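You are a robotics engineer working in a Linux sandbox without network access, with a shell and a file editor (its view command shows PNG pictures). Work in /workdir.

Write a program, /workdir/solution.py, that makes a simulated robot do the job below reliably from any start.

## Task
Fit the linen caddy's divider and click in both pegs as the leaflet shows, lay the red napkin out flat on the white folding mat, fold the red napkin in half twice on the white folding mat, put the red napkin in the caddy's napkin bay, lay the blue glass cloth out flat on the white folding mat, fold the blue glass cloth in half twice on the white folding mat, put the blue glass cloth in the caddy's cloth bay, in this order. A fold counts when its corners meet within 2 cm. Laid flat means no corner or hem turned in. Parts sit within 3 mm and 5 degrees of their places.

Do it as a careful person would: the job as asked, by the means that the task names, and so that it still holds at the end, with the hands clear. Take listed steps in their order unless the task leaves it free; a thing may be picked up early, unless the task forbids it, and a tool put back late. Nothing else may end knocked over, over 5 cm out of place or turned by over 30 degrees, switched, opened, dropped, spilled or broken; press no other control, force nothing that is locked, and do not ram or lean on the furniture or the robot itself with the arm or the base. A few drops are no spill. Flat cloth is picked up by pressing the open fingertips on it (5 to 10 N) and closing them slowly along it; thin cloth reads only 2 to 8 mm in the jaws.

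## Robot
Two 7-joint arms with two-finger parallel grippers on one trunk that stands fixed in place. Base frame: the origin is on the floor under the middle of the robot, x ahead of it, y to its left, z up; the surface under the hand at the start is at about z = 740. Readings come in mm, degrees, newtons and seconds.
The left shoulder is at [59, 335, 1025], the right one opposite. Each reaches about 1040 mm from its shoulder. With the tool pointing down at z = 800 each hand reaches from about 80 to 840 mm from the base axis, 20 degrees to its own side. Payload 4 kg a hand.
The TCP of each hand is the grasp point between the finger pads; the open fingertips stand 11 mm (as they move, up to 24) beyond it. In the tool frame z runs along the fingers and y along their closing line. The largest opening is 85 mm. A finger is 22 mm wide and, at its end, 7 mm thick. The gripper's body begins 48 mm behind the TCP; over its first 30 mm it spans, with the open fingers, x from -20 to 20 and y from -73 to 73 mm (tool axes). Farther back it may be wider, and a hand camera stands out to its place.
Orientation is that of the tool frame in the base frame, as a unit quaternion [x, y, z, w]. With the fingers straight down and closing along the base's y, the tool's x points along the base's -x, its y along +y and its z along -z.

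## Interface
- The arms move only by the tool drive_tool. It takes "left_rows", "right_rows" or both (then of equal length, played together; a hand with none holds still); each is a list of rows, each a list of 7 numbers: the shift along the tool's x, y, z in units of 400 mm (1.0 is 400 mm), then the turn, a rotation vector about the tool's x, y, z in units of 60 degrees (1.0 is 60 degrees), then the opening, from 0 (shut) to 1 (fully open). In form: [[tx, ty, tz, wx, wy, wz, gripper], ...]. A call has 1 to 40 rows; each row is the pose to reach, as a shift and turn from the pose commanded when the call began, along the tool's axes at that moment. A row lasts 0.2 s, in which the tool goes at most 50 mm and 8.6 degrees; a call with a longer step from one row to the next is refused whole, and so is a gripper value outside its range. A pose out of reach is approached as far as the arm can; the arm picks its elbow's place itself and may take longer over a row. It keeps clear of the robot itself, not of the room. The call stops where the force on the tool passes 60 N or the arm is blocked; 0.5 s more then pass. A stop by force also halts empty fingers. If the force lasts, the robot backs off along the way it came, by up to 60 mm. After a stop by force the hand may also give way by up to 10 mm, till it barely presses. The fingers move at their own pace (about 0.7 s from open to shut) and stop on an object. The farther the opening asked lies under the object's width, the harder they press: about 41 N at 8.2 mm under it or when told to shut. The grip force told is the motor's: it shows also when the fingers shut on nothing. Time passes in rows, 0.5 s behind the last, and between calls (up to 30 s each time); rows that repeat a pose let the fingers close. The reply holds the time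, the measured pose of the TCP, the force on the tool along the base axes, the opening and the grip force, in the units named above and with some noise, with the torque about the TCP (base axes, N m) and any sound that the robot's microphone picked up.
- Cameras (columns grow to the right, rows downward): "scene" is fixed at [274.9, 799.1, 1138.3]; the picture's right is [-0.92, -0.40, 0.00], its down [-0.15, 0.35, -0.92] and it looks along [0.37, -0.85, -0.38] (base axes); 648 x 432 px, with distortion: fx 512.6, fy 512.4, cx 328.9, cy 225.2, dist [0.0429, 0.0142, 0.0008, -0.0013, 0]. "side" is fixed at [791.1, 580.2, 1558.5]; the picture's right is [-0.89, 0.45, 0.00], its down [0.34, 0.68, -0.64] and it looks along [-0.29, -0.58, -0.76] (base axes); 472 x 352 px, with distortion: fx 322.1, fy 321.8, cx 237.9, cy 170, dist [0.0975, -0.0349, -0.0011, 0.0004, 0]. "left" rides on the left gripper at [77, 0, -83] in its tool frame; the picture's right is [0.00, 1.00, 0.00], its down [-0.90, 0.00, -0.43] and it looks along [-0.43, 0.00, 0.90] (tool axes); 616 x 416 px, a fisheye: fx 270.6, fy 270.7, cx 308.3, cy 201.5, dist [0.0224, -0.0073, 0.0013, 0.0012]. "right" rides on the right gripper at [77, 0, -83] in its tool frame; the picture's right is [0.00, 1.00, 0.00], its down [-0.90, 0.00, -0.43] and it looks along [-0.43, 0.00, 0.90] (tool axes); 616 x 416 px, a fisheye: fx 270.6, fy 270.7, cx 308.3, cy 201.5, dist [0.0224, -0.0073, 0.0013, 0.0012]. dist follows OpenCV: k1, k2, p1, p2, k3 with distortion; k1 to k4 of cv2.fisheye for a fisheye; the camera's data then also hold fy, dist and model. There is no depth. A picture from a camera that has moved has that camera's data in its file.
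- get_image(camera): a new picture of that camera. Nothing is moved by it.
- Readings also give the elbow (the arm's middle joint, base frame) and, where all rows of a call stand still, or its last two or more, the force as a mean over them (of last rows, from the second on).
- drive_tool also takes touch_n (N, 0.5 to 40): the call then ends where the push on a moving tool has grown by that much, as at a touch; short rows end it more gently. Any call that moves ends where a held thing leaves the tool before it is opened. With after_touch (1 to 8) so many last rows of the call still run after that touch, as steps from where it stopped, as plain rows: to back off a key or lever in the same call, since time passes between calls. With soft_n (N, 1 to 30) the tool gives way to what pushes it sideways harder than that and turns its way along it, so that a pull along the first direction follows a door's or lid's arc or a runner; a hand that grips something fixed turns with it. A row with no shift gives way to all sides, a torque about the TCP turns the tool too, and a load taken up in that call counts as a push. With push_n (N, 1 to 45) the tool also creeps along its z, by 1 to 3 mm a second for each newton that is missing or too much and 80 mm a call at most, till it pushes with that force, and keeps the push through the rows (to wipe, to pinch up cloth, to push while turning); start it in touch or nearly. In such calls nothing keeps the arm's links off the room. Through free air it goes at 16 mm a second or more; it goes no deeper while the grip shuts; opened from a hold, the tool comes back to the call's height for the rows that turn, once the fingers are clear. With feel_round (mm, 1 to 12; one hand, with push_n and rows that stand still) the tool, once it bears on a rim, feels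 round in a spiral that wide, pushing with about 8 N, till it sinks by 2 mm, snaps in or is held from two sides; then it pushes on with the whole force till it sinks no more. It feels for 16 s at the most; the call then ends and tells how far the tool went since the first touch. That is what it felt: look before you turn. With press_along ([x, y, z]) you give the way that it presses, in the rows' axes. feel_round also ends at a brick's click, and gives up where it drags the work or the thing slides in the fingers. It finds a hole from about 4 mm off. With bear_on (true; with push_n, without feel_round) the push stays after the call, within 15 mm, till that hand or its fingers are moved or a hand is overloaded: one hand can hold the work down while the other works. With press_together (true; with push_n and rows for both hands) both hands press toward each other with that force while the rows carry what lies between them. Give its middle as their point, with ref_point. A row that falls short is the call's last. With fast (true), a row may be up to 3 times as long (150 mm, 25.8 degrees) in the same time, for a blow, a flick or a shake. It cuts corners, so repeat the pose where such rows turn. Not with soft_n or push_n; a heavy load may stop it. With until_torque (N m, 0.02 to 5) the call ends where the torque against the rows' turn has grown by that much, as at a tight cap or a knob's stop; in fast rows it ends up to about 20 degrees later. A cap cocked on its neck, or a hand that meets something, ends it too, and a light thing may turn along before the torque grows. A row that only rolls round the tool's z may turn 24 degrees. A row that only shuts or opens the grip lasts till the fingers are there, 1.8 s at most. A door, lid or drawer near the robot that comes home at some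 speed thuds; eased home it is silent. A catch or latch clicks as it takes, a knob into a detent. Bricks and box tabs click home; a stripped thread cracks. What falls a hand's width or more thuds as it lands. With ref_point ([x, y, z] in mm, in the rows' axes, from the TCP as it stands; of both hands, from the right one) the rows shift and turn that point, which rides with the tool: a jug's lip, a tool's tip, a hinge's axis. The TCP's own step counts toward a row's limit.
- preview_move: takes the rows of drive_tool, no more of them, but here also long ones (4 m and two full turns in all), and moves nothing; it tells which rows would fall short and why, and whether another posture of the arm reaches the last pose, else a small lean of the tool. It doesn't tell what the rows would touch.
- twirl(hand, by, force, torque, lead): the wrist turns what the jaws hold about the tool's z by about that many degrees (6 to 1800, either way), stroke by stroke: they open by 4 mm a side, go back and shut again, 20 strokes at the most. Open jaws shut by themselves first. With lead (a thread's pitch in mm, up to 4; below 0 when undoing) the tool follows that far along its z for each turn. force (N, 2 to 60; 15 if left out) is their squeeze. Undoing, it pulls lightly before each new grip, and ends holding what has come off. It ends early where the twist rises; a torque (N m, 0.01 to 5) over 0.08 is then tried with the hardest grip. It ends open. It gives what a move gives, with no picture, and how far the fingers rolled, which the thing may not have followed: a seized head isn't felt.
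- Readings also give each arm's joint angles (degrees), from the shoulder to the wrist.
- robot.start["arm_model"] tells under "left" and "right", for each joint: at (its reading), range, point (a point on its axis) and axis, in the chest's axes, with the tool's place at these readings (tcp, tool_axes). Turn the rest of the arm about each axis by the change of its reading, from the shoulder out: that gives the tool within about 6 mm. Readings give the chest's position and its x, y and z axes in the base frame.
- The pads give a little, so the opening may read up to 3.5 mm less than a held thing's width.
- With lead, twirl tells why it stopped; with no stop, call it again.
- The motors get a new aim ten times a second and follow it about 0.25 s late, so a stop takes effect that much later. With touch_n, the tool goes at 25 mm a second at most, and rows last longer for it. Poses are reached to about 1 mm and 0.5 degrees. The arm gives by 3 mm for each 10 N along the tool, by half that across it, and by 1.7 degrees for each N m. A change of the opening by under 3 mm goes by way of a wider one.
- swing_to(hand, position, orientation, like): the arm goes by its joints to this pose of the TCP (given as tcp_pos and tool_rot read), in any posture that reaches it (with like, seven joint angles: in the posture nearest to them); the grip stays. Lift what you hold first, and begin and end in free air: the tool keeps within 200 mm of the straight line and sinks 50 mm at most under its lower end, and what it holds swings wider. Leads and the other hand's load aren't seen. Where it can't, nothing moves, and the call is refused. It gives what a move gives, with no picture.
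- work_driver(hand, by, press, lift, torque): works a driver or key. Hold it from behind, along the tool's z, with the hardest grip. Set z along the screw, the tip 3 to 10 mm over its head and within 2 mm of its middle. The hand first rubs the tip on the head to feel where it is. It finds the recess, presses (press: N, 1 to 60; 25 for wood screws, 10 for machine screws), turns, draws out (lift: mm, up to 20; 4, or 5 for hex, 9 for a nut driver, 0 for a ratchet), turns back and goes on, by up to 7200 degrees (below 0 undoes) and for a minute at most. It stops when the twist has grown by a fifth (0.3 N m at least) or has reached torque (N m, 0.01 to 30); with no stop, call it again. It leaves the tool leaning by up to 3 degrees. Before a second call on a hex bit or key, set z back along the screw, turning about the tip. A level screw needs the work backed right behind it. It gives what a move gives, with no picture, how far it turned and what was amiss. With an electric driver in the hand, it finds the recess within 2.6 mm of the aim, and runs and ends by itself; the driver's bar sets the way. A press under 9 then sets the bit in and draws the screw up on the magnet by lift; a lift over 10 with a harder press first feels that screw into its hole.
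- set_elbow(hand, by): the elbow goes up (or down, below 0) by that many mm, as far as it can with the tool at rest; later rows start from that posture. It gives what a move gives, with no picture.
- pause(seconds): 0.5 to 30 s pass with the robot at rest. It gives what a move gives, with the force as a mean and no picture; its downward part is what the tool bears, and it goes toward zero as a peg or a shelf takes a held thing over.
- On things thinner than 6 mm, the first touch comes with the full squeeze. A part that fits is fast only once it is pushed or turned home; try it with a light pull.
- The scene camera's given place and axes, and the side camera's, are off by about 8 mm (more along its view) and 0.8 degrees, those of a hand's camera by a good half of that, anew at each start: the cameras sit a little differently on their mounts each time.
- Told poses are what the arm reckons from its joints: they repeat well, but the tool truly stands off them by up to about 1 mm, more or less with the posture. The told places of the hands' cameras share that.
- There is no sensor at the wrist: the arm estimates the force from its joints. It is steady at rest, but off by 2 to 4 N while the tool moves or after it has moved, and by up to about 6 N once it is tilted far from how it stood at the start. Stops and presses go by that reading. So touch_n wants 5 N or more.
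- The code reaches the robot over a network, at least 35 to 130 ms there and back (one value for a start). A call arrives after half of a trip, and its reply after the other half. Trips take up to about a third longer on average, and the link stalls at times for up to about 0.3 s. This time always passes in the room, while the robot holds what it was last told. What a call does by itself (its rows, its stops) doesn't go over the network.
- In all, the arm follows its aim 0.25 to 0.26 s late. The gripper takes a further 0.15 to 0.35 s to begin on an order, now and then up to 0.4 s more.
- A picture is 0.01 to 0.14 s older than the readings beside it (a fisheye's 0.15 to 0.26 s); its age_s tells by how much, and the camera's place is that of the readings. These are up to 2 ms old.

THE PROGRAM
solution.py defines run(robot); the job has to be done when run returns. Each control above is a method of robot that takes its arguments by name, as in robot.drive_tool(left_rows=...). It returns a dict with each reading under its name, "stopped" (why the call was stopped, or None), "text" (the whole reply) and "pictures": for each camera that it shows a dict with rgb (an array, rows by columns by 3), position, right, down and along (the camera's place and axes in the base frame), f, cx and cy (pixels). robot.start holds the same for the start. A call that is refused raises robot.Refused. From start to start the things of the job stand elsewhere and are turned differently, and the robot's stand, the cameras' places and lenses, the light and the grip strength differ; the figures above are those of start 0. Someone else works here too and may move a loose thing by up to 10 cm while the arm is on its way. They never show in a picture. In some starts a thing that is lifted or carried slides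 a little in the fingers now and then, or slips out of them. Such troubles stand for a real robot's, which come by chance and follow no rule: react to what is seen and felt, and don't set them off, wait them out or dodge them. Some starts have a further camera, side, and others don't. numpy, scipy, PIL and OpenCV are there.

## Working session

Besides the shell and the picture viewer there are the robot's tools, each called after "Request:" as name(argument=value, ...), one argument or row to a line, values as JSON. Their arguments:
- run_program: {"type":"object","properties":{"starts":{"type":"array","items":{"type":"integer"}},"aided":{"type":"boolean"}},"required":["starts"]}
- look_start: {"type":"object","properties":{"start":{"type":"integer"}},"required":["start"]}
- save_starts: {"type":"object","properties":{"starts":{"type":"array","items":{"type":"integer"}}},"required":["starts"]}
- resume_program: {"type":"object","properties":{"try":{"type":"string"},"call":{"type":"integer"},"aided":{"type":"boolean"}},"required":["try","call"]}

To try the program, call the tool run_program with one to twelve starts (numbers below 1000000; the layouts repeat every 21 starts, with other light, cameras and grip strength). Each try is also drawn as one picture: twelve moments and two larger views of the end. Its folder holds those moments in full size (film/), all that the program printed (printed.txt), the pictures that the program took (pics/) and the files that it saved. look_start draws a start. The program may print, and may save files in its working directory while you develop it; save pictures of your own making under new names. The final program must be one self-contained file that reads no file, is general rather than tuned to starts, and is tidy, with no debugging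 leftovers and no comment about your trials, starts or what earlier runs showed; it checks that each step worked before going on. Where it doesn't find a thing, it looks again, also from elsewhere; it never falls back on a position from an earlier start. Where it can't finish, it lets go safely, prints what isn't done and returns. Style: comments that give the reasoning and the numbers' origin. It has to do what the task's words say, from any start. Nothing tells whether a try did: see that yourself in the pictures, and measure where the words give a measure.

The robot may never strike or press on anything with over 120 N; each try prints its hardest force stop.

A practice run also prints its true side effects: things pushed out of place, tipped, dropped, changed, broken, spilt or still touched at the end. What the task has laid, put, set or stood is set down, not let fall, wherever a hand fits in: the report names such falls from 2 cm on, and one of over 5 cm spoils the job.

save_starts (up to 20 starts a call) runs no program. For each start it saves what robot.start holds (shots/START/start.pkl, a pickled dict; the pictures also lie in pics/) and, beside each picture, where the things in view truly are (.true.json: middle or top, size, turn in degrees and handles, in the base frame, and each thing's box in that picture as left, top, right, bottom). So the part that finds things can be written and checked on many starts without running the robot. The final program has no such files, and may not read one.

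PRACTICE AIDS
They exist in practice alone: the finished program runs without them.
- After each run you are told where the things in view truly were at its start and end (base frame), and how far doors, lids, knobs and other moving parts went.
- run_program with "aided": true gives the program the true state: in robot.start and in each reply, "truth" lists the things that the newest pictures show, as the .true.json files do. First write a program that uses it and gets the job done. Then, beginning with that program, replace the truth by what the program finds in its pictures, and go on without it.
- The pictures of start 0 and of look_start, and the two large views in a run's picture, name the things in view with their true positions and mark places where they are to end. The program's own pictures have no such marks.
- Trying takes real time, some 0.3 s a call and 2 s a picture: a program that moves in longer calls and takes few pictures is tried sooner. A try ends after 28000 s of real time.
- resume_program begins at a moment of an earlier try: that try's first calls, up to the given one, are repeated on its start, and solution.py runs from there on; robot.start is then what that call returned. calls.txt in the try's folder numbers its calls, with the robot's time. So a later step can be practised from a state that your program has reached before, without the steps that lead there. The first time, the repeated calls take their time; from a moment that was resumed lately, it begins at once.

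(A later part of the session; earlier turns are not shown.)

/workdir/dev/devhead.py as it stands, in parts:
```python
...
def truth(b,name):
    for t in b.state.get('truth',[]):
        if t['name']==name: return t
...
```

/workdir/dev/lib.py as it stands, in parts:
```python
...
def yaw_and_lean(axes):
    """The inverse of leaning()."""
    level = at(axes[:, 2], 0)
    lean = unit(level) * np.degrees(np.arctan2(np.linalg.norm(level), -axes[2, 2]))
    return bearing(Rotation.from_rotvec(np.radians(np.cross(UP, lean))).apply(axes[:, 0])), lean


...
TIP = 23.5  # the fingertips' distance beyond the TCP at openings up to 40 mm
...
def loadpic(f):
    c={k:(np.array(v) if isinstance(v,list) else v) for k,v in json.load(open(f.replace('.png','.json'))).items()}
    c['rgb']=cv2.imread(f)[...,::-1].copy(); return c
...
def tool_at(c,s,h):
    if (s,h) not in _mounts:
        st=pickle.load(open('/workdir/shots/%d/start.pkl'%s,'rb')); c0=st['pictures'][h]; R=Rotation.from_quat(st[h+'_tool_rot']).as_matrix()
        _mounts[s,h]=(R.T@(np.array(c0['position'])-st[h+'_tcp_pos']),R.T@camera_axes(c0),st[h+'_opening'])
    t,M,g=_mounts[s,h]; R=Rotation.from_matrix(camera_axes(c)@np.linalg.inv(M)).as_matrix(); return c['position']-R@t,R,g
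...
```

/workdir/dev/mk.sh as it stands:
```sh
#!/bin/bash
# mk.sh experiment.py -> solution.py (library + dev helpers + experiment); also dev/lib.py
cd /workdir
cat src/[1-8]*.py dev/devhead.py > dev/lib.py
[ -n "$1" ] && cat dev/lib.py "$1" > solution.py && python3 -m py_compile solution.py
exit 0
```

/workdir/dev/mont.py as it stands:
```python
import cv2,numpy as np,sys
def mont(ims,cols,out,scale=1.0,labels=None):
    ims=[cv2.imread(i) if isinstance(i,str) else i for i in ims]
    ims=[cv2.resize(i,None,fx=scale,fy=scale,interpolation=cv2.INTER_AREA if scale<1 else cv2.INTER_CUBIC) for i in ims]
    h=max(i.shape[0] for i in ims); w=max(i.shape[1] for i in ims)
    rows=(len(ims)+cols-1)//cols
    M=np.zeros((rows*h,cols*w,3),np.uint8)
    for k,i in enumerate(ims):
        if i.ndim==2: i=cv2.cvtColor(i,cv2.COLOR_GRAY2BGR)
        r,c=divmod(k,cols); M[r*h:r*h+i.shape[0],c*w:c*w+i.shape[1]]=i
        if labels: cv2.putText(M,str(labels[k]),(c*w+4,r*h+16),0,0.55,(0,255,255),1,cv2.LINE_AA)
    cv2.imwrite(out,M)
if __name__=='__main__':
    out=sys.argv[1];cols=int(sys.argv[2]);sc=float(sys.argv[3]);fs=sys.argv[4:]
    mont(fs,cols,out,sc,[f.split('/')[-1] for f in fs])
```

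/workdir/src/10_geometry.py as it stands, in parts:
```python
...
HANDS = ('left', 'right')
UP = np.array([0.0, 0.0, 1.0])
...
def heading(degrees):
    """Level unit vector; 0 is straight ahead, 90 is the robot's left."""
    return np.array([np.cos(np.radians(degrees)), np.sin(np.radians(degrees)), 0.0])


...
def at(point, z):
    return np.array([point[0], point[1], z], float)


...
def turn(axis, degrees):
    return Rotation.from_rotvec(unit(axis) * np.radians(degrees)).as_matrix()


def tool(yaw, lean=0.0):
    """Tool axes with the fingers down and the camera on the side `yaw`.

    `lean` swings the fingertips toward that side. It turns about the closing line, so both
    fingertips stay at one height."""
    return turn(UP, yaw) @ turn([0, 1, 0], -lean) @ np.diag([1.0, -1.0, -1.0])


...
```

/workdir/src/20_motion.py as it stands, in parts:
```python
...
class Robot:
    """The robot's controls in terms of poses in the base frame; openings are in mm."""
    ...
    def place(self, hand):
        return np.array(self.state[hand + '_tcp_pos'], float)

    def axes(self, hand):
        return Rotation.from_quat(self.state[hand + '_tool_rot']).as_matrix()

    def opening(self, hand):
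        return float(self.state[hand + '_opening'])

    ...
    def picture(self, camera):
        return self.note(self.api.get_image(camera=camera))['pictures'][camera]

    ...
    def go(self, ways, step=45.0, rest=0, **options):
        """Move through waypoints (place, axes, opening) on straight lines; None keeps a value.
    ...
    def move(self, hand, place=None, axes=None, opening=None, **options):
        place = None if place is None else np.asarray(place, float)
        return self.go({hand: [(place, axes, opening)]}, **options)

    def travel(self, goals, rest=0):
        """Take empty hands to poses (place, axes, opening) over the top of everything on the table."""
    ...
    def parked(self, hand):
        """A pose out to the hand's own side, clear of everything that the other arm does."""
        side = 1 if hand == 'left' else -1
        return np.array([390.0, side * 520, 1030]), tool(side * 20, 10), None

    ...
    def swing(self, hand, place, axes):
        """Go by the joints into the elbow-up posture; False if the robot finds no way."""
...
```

View /workdir/runs/027_start15/film.png

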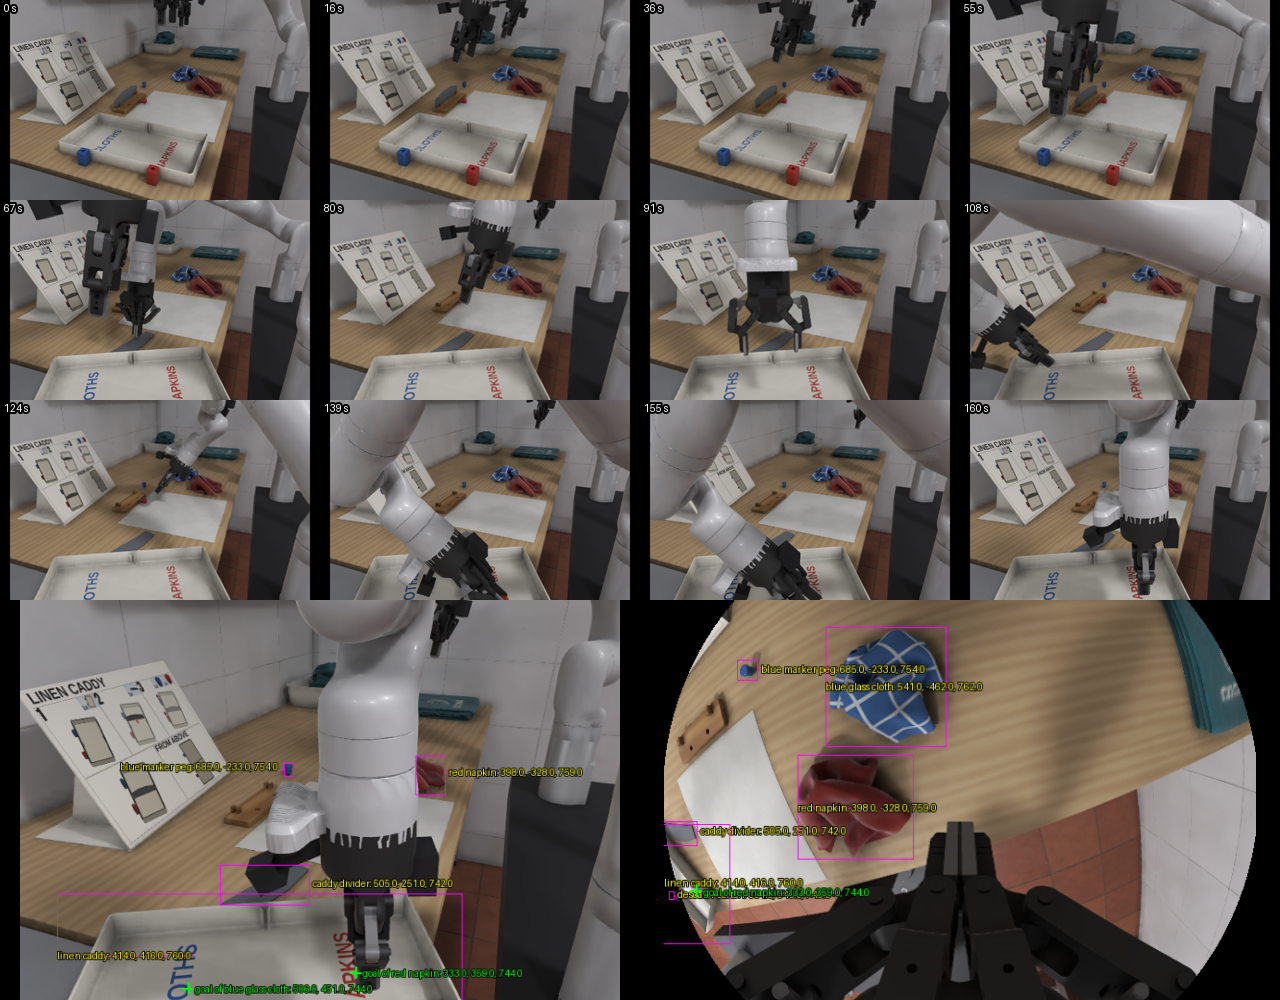

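```bash
cd /workdir; ls runs/027_start12/pics/*right.png | xargs -n1 basename | tr '\n' ' '; sed -n 17,34p runs/027_start12/calls.txt | tr '\n' ';'; echo; sed -n 17,30p runs/027_start15/calls.txt | tr '\n' ';'; ls runs/027_start32/film; python3 dev/mont.py view/a.png 3 0.9 $(ls runs/027_start12/pics/*right.png | sed -n 6,7p) runs/027_start12/film/0[45]*.png runs/027_start32/film/0[56]*.png
```

```text
000_right.png 007_right.png 011_right.png 014_right.png 023_right.png 026_right.png 031_right.png 052_right.png 055_right.png 075_right.png 077_right.png 17 52.6 s get_image;18 59.7 s drive_tool;19 59.7 s get_image;20 62.7 s drive_tool;21 63.9 s drive_tool;22 67.0 s drive_tool;23 67.0 s get_image;24 69.5 s drive_tool;25 71.7 s drive_tool;26 86.6 s drive_tool;27 87.8 s drive_tool;28 100.3 s drive_tool;29 101.5 s drive_tool;30 104.8 s drive_tool;31 106.2 s drive_tool;32 107.1 s drive_tool;33 107.2 s get_image;34 111.7 s drive_tool;
17 49.7 s get_image;18 55.1 s drive_tool;19 55.2 s get_image;20 58.0 s drive_tool;21 59.2 s drive_tool;22 62.3 s drive_tool;23 62.4 s get_image;24 64.5 s drive_tool;25 66.7 s drive_tool;26 66.7 s get_image;27 71.7 s drive_tool;28 75.0 s drive_tool;29 75.1 s get_image;30 80.2 s drive_tool;00_0s.png
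01_18s.png
02_38s.png
03_51s.png
04_63s.png
05_71s.png
06_93s.png
07_98s.png
08_103s.png
09_125s.png
10_137s.png
11_141s.png
```

View /workdir/view/a.png

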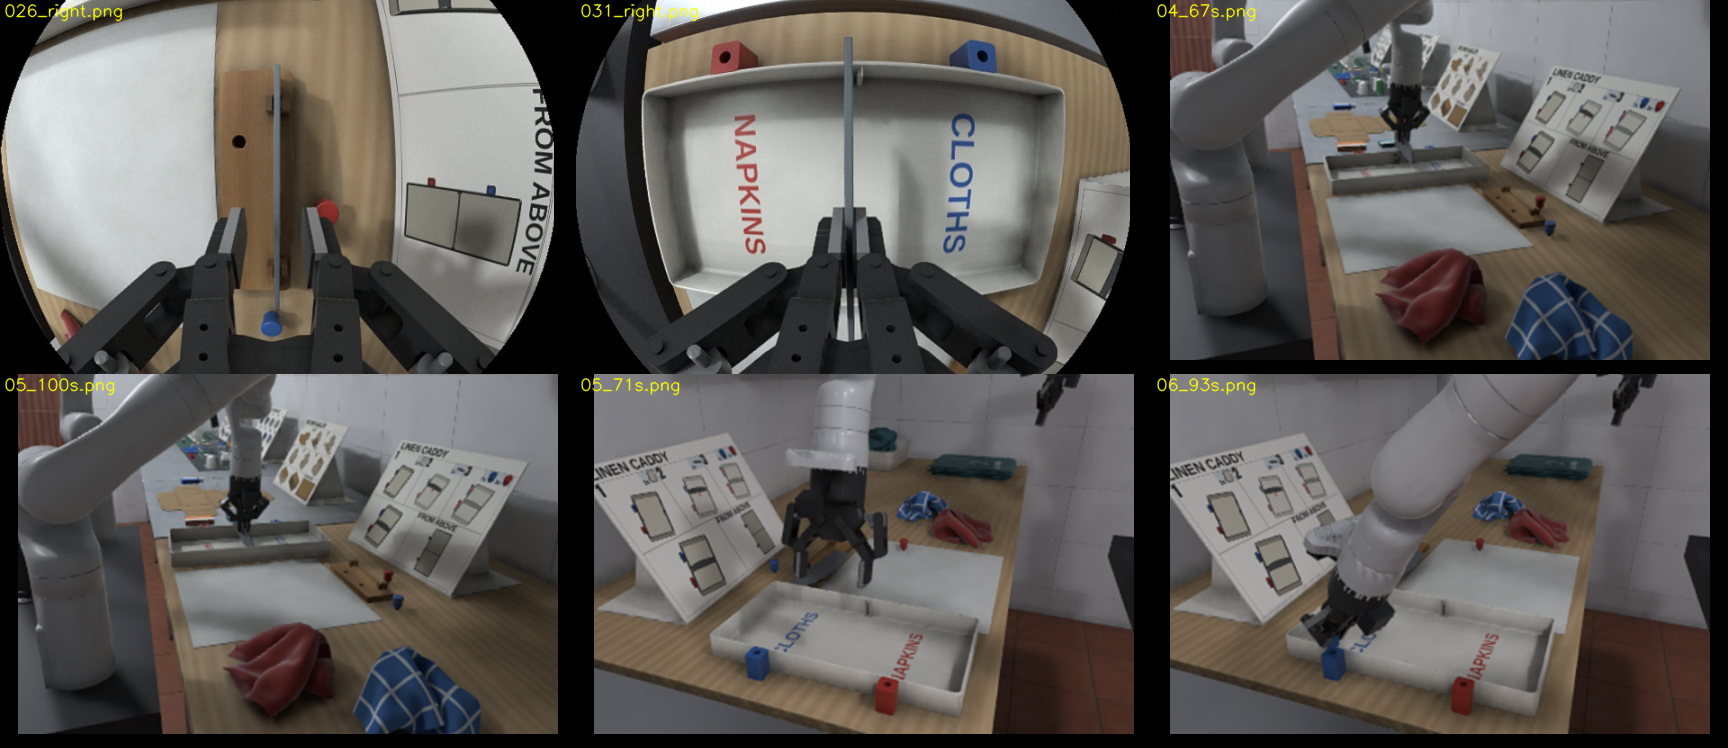

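```bash
cd /workdir; ls runs/027_start15/pics/*right.png runs/027_start32/pics/*right.png| xargs -n1 basename | tr '\n' ' ';  sed -n 17,26p runs/027_start32/calls.txt | tr '\n' ';'; python3 dev/mont.py view/a.png 3 0.9 $(ls runs/027_start15/pics/*right.png | sed -n 6,7p)  runs/027_start15/film/04*.png $(ls runs/027_start32/pics/*right.png | sed -n 6,7p) runs/027_start32/film/04*.png; cat > /tmp/a.py <<'E'
import sys,glob; sys.path.insert(0,'/workdir/dev')
import lib; from lib import *
print=lib._print
for s in (12,15):
  for f in sorted(glob.glob('runs/027_start%d/pics/*right.png'%s))[5:7]:
    c=loadpic(f); p,R,g=tool_at(c,s,'right'); print(f,p,yaw_and_lean(R),p+TIP*R[:,2])
E
python3 /tmp/a.py
```

```text
000_right.png 007_right.png 011_right.png 014_right.png 023_right.png 026_right.png 031_right.png 000_right.png 007_right.png 011_right.png 014_right.png 023_right.png 026_right.png 17 51.5 s get_image;18 56.9 s drive_tool;19 57.0 s get_image;20 59.9 s drive_tool;21 61.1 s drive_tool;22 63.4 s drive_tool;23 63.4 s get_image;24 68.0 s drive_tool;25 71.3 s drive_tool;26 71.4 s get_image;runs/027_start12/pics/026_right.png [ 622.3 -142.7  851.4] (90.41693046124082, array([-0.2, 15.2,  0. ])) [ 622.2 -136.6  828.7]
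runs/027_start12/pics/031_right.png [433.1 145.9 850.4] (90.03401508384664, array([ 0. , 14.8,  0. ])) [433.1 151.9 827.7]
runs/027_start15/pics/026_right.png [674.6 -41.3 851.5] (90.07587023960637, array([-0.2, 15.2,  0. ])) [674.5 -35.1 828.8]
runs/027_start15/pics/031_right.png [486.5 245.5 850.6] (89.43491932088281, array([ 0.4, 14.7,  0. ])) [486.7 251.5 827.8]
```

View /workdir/view/a.png

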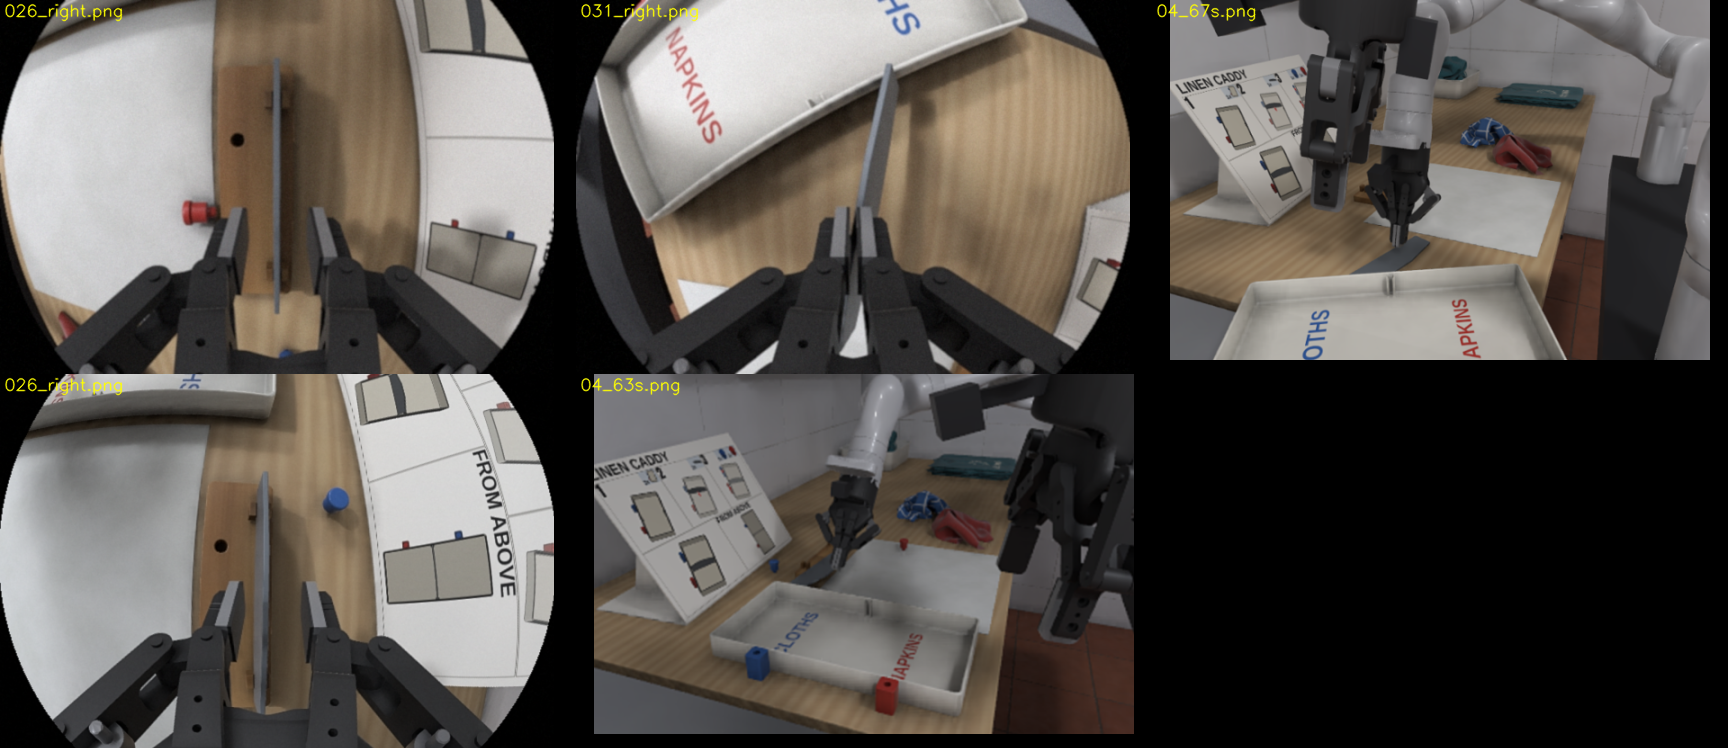

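```bash
cd /workdir; cat > dev/e23.py <<'E'
def run(robot):
    b=Robot(robot); t0=time.time()
    for h in HANDS: b.swing(h,*b.parked(h)[:2])
    D={t['name']:t for t in robot.start['truth']}; m=np.array(D['white folding mat']['top'],float)
    d=D['caddy divider']; c=np.array(d['centre'],float); yaw=d['yaw']+180
    h='right'; A=b.arm[h]
    def pose(tip,yaw,lean,pitch=0):
        R=turn(heading(yaw),-pitch)@tool(yaw,lean); return tip-23.5*R[:,2],R
    l,p=(35,12) if c[0]>800 else (15,0)
    q,R=pose(at(c,784),yaw,l,p)
    b.travel({h:(q+45*UP,R,30)},rest=2)
    b.go({h:[(q,R,30)]*2+[(q,R,0)]},step=25,rest=3)
    def rel(tag):
        b.picture('scene'); t=truth(b,'caddy divider'); tip=b.place(h)+TIP*b.axes(h)[:,2]
        print(tag,'t',b.state['time_s'],'rel',t and (np.array(t['centre'])-tip).round(),t and (t['yaw'],t['tilt']),'o',b.opening(h),b.state['right_grasp_force'])
    rel('shut')
    try:
        b.move(h,q+30*UP,step=12); rel('lift')
        b.move(h,q+80*UP); rel('up')
        a=q+80*UP; z,Rz=pose(at(m+[39,200,0],864),90,l)
        for k in range(3):
            for s in (.33,.66,1,.66,.33,0):
                b.move(h,a+(z-a)*s,Rz,step=35); rel('%d %.2f'%(k,s))
    except Setback as e: print(e); rel('end')
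    b.picture('right')
E
dev/mk.sh dev/e23.py
```

```text
(no output)
```

Request:
run_program(
  starts=[15,32,0,12],
  aided=true,
)

```text
start 15: the program ran to its end; ended at 47 s after 46 calls; force stops 0; side effects: caddy divider is still touched; picture: runs/028_start15/film.png
truly, at the start (base frame, mm): caddy divider middle [675.0, -35.0, 779.0], turned -90.0 degrees; red marker peg middle [609.0, -55.0, 752.0], turned 92.0 degrees; blue marker peg middle [685.0, -233.0, 754.0], turned -25.0 degrees; red napkin middle [398.0, -328.0, 759.0], its own corners [[420.0, -340.0, 741.0], [323.0, -248.0, 741.0], [317.0, -292.0, 741.0], [392.0, -376.0, 741.0]], 25% lying open; white folding mat top [448.0, -35.0, 742.0], turned 90.0 degrees; caddy's napkin bay top [389.0, 253.0, 744.0], turned 90.0 degrees; blue glass cloth middle [541.0, -462.0, 762.0], its own corners [[471.0, -461.0, 743.0], [511.0, -524.0, 741.0], [593.0, -514.0, 741.0], [527.0, -440.0, 741.0]], 23% lying open; caddy's cloth bay top [585.0, 253.0, 744.0], turned 90.0 degrees; linen caddy middle [487.0, 266.0, 760.0], turned 0.0 degrees; parts holder middle [658.0, -35.0, 754.0], turned -90.0 degrees
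truly, at the end (base frame, mm): caddy divider middle [675.0, -35.0, 860.0], turned -90.0 degrees; red marker peg middle [609.0, -55.0, 752.0], turned 92.0 degrees; blue marker peg middle [685.0, -233.0, 754.0], turned -25.0 degrees; red napkin middle [398.0, -328.0, 759.0], its own corners [[420.0, -340.0, 741.0], [323.0, -248.0, 741.0], [317.0, -292.0, 741.0], [392.0, -376.0, 741.0]], 25% lying open; white folding mat top [448.0, -35.0, 742.0], turned 90.0 degrees; caddy's napkin bay top [389.0, 253.0, 744.0], turned 90.0 degrees; blue glass cloth middle [541.0, -462.0, 762.0], its own corners [[471.0, -461.0, 743.0], [511.0, -524.0, 741.0], [593.0, -514.0, 741.0], [527.0, -440.0, 741.0]], 23% lying open; caddy's cloth bay top [585.0, 253.0, 744.0], turned 90.0 degrees; parts holder middle [658.0, -35.0, 754.0], turned -90.0 degrees; leaflet middle [899.0, 23.0, 873.0], turned -83.0 degrees; descaler carton middle [389.0, 540.0, 749.0], turned -4.0 degrees; test strip case middle [514.0, 545.0, 748.0], turned 5.0 degrees; brown mailer right inner wall middle [412.0, 652.0, 741.0], turned to 0.0 degrees (shut 90.0, open 0.0); brown mailer right wall top middle [412.0, 689.0, 741.0], turned to 0.0 degrees (shut 90.0, open 0.0); brown mailer right outer wall middle [412.0, 727.0, 741.0], turned to -0.0 degrees (shut 90.0, open 0.0); brown mailer right front ear middle [325.0, 741.0, 741.0], turned to -0.0 degrees (shut 90.0, open 0.0)
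truly, parts that move: brown mailer right inner wall turns from 90 (shut) to 0 (open) degrees: 0 at the start, 0 to 0 on the way, 0 at the end; brown mailer right wall top turns from 90 (shut) to 0 (open) degrees: 0 at the start, 0 to 0 on the way, 0 at the end; brown mailer right outer wall turns from 90 (shut) to 0 (open) degrees: -0 at the start, -0 to -0 on the way, -0 at the end; brown mailer right front ear turns from 90 (shut) to 0 (open) degrees: -0 at the start, -0 to -0 on the way, -0 at the end; brown mailer right back ear turns from 90 (shut) to 0 (open) degrees: 0 at the start, 0 to 0 on the way, 0 at the end

start 32: the program ran to its end; ended at 31 s after 22 calls; force stops 0; side effects: caddy divider is still touched; picture: runs/028_start32/film.png
truly, at the start (base frame, mm): caddy divider middle [825.0, -35.0, 779.0], turned -90.0 degrees; red marker peg middle [662.0, -164.0, 756.0], turned -58.0 degrees; blue marker peg middle [897.0, 54.0, 754.0], turned -162.0 degrees; red napkin middle [548.0, -328.0, 759.0], its own corners [[570.0, -340.0, 741.0], [473.0, -248.0, 741.0], [467.0, -292.0, 741.0], [542.0, -376.0, 741.0]], 25% lying open; white folding mat top [598.0, -35.0, 742.0], turned 90.0 degrees; caddy's napkin bay top [539.0, 253.0, 744.0], turned 90.0 degrees; blue glass cloth middle [691.0, -461.0, 762.0], its own corners [[621.0, -461.0, 743.0], [661.0, -524.0, 741.0], [743.0, -514.0, 741.0], [677.0, -440.0, 741.0]], 23% lying open; caddy's cloth bay top [735.0, 253.0, 744.0], turned 90.0 degrees; linen caddy middle [637.0, 266.0, 760.0], turned 0.0 degrees
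truly, at the end (base frame, mm): caddy divider middle [771.0, 16.0, 855.0], turned -90.0 degrees; red marker peg middle [662.0, -164.0, 756.0], turned -58.0 degrees; blue marker peg middle [897.0, 54.0, 754.0], turned -162.0 degrees; red napkin middle [548.0, -328.0, 759.0], its own corners [[570.0, -340.0, 741.0], [473.0, -248.0, 741.0], [467.0, -292.0, 741.0], [542.0, -376.0, 741.0]], 25% lying open; white folding mat top [598.0, -35.0, 742.0], turned 90.0 degrees; caddy's napkin bay top [539.0, 253.0, 744.0], turned 90.0 degrees; blue glass cloth middle [691.0, -461.0, 762.0], its own corners [[621.0, -461.0, 743.0], [661.0, -524.0, 741.0], [743.0, -514.0, 741.0], [677.0, -440.0, 741.0]], 23% lying open; caddy's cloth bay top [735.0, 253.0, 744.0], turned 90.0 degrees; parts holder middle [813.0, -35.0, 754.0], turned -90.0 degrees; leaflet middle [1036.0, 90.0, 873.0], turned -87.0 degrees; descaler carton middle [539.0, 540.0, 749.0], turned -4.0 degrees; linen caddy middle [637.0, 266.0, 760.0], turned 0.0 degrees; brown mailer right inner wall middle [562.0, 652.0, 741.0], turned to 0.0 degrees (shut 90.0, open 0.0); brown mailer right front ear middle [475.0, 741.0, 741.0], turned to -0.0 degrees (shut 90.0, open 0.0); brown mailer right wall top middle [562.0, 689.0, 741.0], turned to 0.0 degrees (shut 90.0, open 0.0); test strip case middle [664.0, 545.0, 748.0], turned 5.0 degrees
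truly, parts that move: brown mailer right inner wall turns from 90 (shut) to 0 (open) degrees: 0 at the start, 0 to 0 on the way, 0 at the end; brown mailer right front ear turns from 90 (shut) to 0 (open) degrees: -0 at the start, -0 to -0 on the way, -0 at the end; brown mailer right wall top turns from 90 (shut) to 0 (open) degrees: 0 at the start, 0 to 0 on the way, 0 at the end; brown mailer right outer wall turns from 90 (shut) to 0 (open) degrees: -0 at the start, -0 to -0 on the way, -0 at the end; brown mailer right back ear turns from 90 (shut) to 0 (open) degrees: 0 at the start, 0 to 0 on the way, 0 at the end

start 0: the program ran to its end; ended at 49 s after 46 calls; force stops 0; side effects: caddy divider is still touched; picture: runs/028_start0/film.png
truly, at the start (base frame, mm): caddy divider middle [737.0, -29.0, 779.0], turned -86.0 degrees; red marker peg middle [802.0, -79.0, 754.0], turned -17.0 degrees; blue marker peg middle [627.0, -157.0, 756.0], turned 151.0 degrees; red napkin middle [448.0, -328.0, 759.0], its own corners [[470.0, -340.0, 741.0], [373.0, -248.0, 741.0], [367.0, -292.0, 741.0], [442.0, -376.0, 741.0]], 25% lying open; white folding mat top [498.0, -35.0, 742.0], turned 90.0 degrees; caddy's napkin bay top [439.0, 253.0, 744.0], turned 90.0 degrees; blue glass cloth middle [591.0, -462.0, 762.0], its own corners [[521.0, -461.0, 743.0], [561.0, -524.0, 741.0], [643.0, -514.0, 741.0], [577.0, -440.0, 741.0]], 23% lying open; caddy's cloth bay top [635.0, 253.0, 744.0], turned 90.0 degrees; linen caddy middle [537.0, 266.0, 760.0], turned 0.0 degrees; parts holder middle [720.0, -30.0, 754.0], turned -86.0 degrees
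truly, at the end (base frame, mm): caddy divider middle [738.0, -30.0, 860.0], turned -90.0 degrees; red marker peg middle [802.0, -79.0, 754.0], turned -17.0 degrees; blue marker peg middle [627.0, -157.0, 756.0], turned 151.0 degrees; red napkin middle [448.0, -328.0, 759.0], its own corners [[470.0, -340.0, 741.0], [373.0, -248.0, 741.0], [367.0, -292.0, 741.0], [442.0, -376.0, 741.0]], 25% lying open; white folding mat top [498.0, -35.0, 742.0], turned 90.0 degrees; caddy's napkin bay top [439.0, 253.0, 744.0], turned 90.0 degrees; blue glass cloth middle [591.0, -462.0, 762.0], its own corners [[521.0, -461.0, 743.0], [561.0, -524.0, 741.0], [643.0, -514.0, 741.0], [577.0, -440.0, 741.0]], 23% lying open; caddy's cloth bay top [635.0, 253.0, 744.0], turned 90.0 degrees; parts holder middle [720.0, -30.0, 754.0], turned -86.0 degrees; leaflet middle [966.0, 133.0, 873.0], turned -90.0 degrees; descaler carton middle [439.0, 540.0, 749.0], turned -4.0 degrees; brown mailer right inner wall middle [462.0, 652.0, 741.0], turned to 0.0 degrees (shut 90.0, open 0.0); test strip case middle [564.0, 545.0, 748.0], turned 5.0 degrees; brown mailer right wall top middle [462.0, 689.0, 741.0], turned to 0.0 degrees (shut 90.0, open 0.0); brown mailer right outer wall middle [462.0, 727.0, 741.0], turned to -0.0 degrees (shut 90.0, open 0.0); brown mailer right front ear middle [375.0, 741.0, 741.0], turned to -0.0 degrees (shut 90.0, open 0.0)
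truly, parts that move: brown mailer right inner wall turns from 90 (shut) to 0 (open) degrees: 0 at the start, 0 to 0 on the way, 0 at the end; brown mailer right wall top turns from 90 (shut) to 0 (open) degrees: 0 at the start, 0 to 0 on the way, 0 at the end; brown mailer right outer wall turns from 90 (shut) to 0 (open) degrees: -0 at the start, -0 to -0 on the way, -0 at the end; brown mailer right front ear turns from 90 (shut) to 0 (open) degrees: -0 at the start, -0 to -0 on the way, -0 at the end; brown mailer right back ear turns from 90 (shut) to 0 (open) degrees: 0 at the start, 0 to 0 on the way, 0 at the end

start 12: the program ran to its end; ended at 50 s after 46 calls; force stops 0; side effects: caddy divider is still touched; picture: runs/028_start12/film.png
truly, at the start (base frame, mm): caddy divider middle [625.0, -135.0, 779.0], turned -90.0 degrees; red marker peg middle [664.0, -152.0, 754.0], turned 131.0 degrees; blue marker peg middle [619.0, -276.0, 754.0], turned -166.0 degrees; red napkin middle [348.0, -428.0, 759.0], its own corners [[370.0, -440.0, 741.0], [273.0, -348.0, 741.0], [267.0, -392.0, 741.0], [342.0, -476.0, 741.0]], 25% lying open; white folding mat top [398.0, -135.0, 742.0], turned 90.0 degrees; caddy's napkin bay top [339.0, 153.0, 744.0], turned 90.0 degrees; blue glass cloth middle [491.0, -562.0, 762.0], its own corners [[421.0, -561.0, 743.0], [461.0, -624.0, 741.0], [543.0, -614.0, 741.0], [477.0, -540.0, 741.0]], 23% lying open; caddy's cloth bay top [535.0, 153.0, 744.0], turned 90.0 degrees; linen caddy middle [437.0, 166.0, 760.0], turned 0.0 degrees; parts holder middle [608.0, -135.0, 754.0], turned -90.0 degrees
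truly, at the end (base frame, mm): caddy divider middle [626.0, -135.0, 860.0], turned -90.0 degrees; red marker peg middle [664.0, -152.0, 754.0], turned 131.0 degrees; blue marker peg middle [619.0, -276.0, 754.0], turned -166.0 degrees; red napkin middle [348.0, -428.0, 759.0], its own corners [[370.0, -440.0, 741.0], [273.0, -348.0, 741.0], [267.0, -392.0, 741.0], [342.0, -476.0, 741.0]], 25% lying open; white folding mat top [398.0, -135.0, 742.0], turned 90.0 degrees; caddy's napkin bay top [339.0, 153.0, 744.0], turned 90.0 degrees; blue glass cloth middle [491.0, -562.0, 762.0], its own corners [[421.0, -561.0, 743.0], [461.0, -624.0, 741.0], [543.0, -614.0, 741.0], [477.0, -540.0, 741.0]], 23% lying open; caddy's cloth bay top [535.0, 153.0, 744.0], turned 90.0 degrees; parts holder middle [608.0, -135.0, 754.0], turned -90.0 degrees; leaflet middle [824.0, -42.0, 873.0], turned -85.0 degrees; brown mailer right inner wall middle [362.0, 552.0, 741.0], turned to 0.0 degrees (shut 90.0, open 0.0); descaler carton middle [339.0, 440.0, 749.0], turned -4.0 degrees; brown mailer right wall top middle [362.0, 589.0, 741.0], turned to 0.0 degrees (shut 90.0, open 0.0); test strip case middle [464.0, 445.0, 748.0], turned 5.0 degrees; brown mailer right outer wall middle [362.0, 627.0, 741.0], turned to -0.0 degrees (shut 90.0, open 0.0); brown mailer right back ear middle [449.0, 641.0, 741.0], turned to 0.0 degrees (shut 90.0, open 0.0)
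truly, parts that move: brown mailer right inner wall turns from 90 (shut) to 0 (open) degrees: 0 at the start, 0 to 0 on the way, 0 at the end; brown mailer right wall top turns from 90 (shut) to 0 (open) degrees: 0 at the start, 0 to 0 on the way, 0 at the end; brown mailer right outer wall turns from 90 (shut) to 0 (open) degrees: -0 at the start, -0 to -0 on the way, -0 at the end; brown mailer right back ear turns from 90 (shut) to 0 (open) degrees: 0 at the start, 0 to 0 on the way, 0 at the end; brown mailer right front ear turns from 90 (shut) to 0 (open) degrees: -0 at the start, -0 to -0 on the way, -0 at the end; brown mailer right lid wing turns from 90 (shut) to 0 (open) degrees: 0 at the start, 0 to 0 on the way, 0 at the end
```

```bash
cd /workdir; for s in 15 32 0 12; do echo "== $s"; cat runs/028_start$s/log.txt | sed 's/\. / /g; s/\.\]/]/; s/  */ /g; s/\.0//g' | cut -c1-110 | awk 'NR<=9||NR%4==1' | tr '\n' '|'; echo; done;  tail -3 runs/028_start32/log.txt
```

```text
== 15
shut t 22.6 rel [ 0 0 -4] (-90, 0) o 3.9 38.7|lift t 23.8 rel [ 0 1 -5] (-90, 0) o 3.9 39|up t 24.8 rel [ 0 1 -5] (-90, 0) o 3.9 38.5|0 0.33 t 26 rel [-0 0 -5] (-90, 0) o 3.9 39|0 0.66 t 27.2 rel [ 0 0 -4] (-90, 0) o 3.9 39|0 10 t 28.4 rel [ 0 0 -4] (-90, 0) o 3.9 39.4|0 0.66 t 29.9 rel [-0 0 -5] (-90, 1) o 3.9 38.7|0 0.33 t 31.1 rel [ 0 1 -5] (-90, 0) o 3.9 38.6|0 00 t 32.2 rel [ 0 1 -5] (-90, 0) o 3.9 38.8|1 0.66 t 37.1 rel [ 1 0 -5] (-90, 0) o 3.9 38.5|2 0.66 t 42.1 rel [ 0 0 -5] (-90, 0) o 3.9 38.8|2 00 t 47 rel [ 0 1 -5] (-90, 0) o 3.9 38.6|
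== 32
shut t 21.6 rel [ 1 -0 -4] (-90, 11) o 4.1 25.8|lift t 22.8 rel [ 0 0 -4] (-90, 12) o 4.1 26.3|up t 23.8 rel [ 1 1 -5] (-90, 12) o 4.1 26.1|0 0.33 t 25.1 rel [-0 0 -5] (-90, 0) o 4.1 26.5|0 0.66 t 26.4 rel [-1 -0 -7] (-90, 0) o 4.1 26|0 10 t 27.6 rel [-0 -0 -7] (-90, 1) o 4.1 25.9|0 0.66 t 28.9 rel [ 0 -0 -8] (-90, 0) o 4.1 25.5|0 0.33 t 30.3 rel [-0 -0 -8] (-90, 0) o 4.1 25.5|SHORT ['row 1 (row 1: joint 4 at its end (1 is at the shoulder); short by 11 mm and 0 degrees)']|
== 0
shut t 22.5 rel [-0 -0 -5] (-86, 0) o 4.1 36.8|lift t 23.7 rel [-0 0 -4] (-86, 0) o 4.1 37|up t 24.8 rel [-0 0 -5] (-86, 0) o 4.1 36|0 0.33 t 26.3 rel [-1 1 -5] (-90, 0) o 4.1 37|0 0.66 t 27.7 rel [-1 0 -4] (-90, 0) o 4.1 36.5|0 10 t 28.9 rel [-1 -0 -5] (-90, 0) o 4.1 37.3|0 0.66 t 30.2 rel [ 1 0 -5] (-90, 0) o 4.1 36.9|0 0.33 t 31.4 rel [-1 1 -5] (-90, 0) o 4.1 36.7|0 00 t 32.6 rel [-0 0 -5] (-90, 0) o 4.1 37|1 0.66 t 38.1 rel [-0 -0 -5] (-90, 0) o 4.1 36.8|2 0.66 t 43.2 rel [-1 1 -5] (-90, 0) o 4.1 36.7|2 00 t 48.4 rel [-0 0 -5] (-90, 1) o 4.1 36.9|
== 12
shut t 22.5 rel [ 0 0 -5] (-90, 0) o 4.1 18.3|lift t 23.7 rel [-0 1 -5] (-90, 0) o 4.1 18.5|up t 24.7 rel [-0 1 -5] (-90, 0) o 4.1 18|0 0.33 t 26.6 rel [ 0 0 -6] (-90, 0) o 4.1 17.9|0 0.66 t 27.8 rel [ 0 0 -5] (-90, 0) o 4.1 18.6|0 10 t 29.2 rel [ 0 0 -5] (-90, 0) o 4.1 18.7|0 0.66 t 30.4 rel [ 1 0 -5] (-90, 0) o 4.1 18|0 0.33 t 32.3 rel [-0 1 -5] (-90, 0) o 4.1 18.3|0 00 t 33.6 rel [ 1 0 -5] (-90, 0) o 4.1 18.7|1 0.66 t 39.3 rel [ 1 1 -6] (-90, 0) o 4.1 18.3|2 0.66 t 44.8 rel [-0 0 -6] (-90, 0) o 4.1 18.2|2 00 t 49.6 rel [ 0 1 -6] (-90, 0) o 4.1 18.6|
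SHORT ['row 1 (row 1: joint 4 at its end (1 is at the shoulder); short by 11.0 mm and 0.0 degrees)']
a pose is out of reach
end t 31.3 rel [-0. -1. -8.] (-90.0, 0) o 4.1 26.2
```

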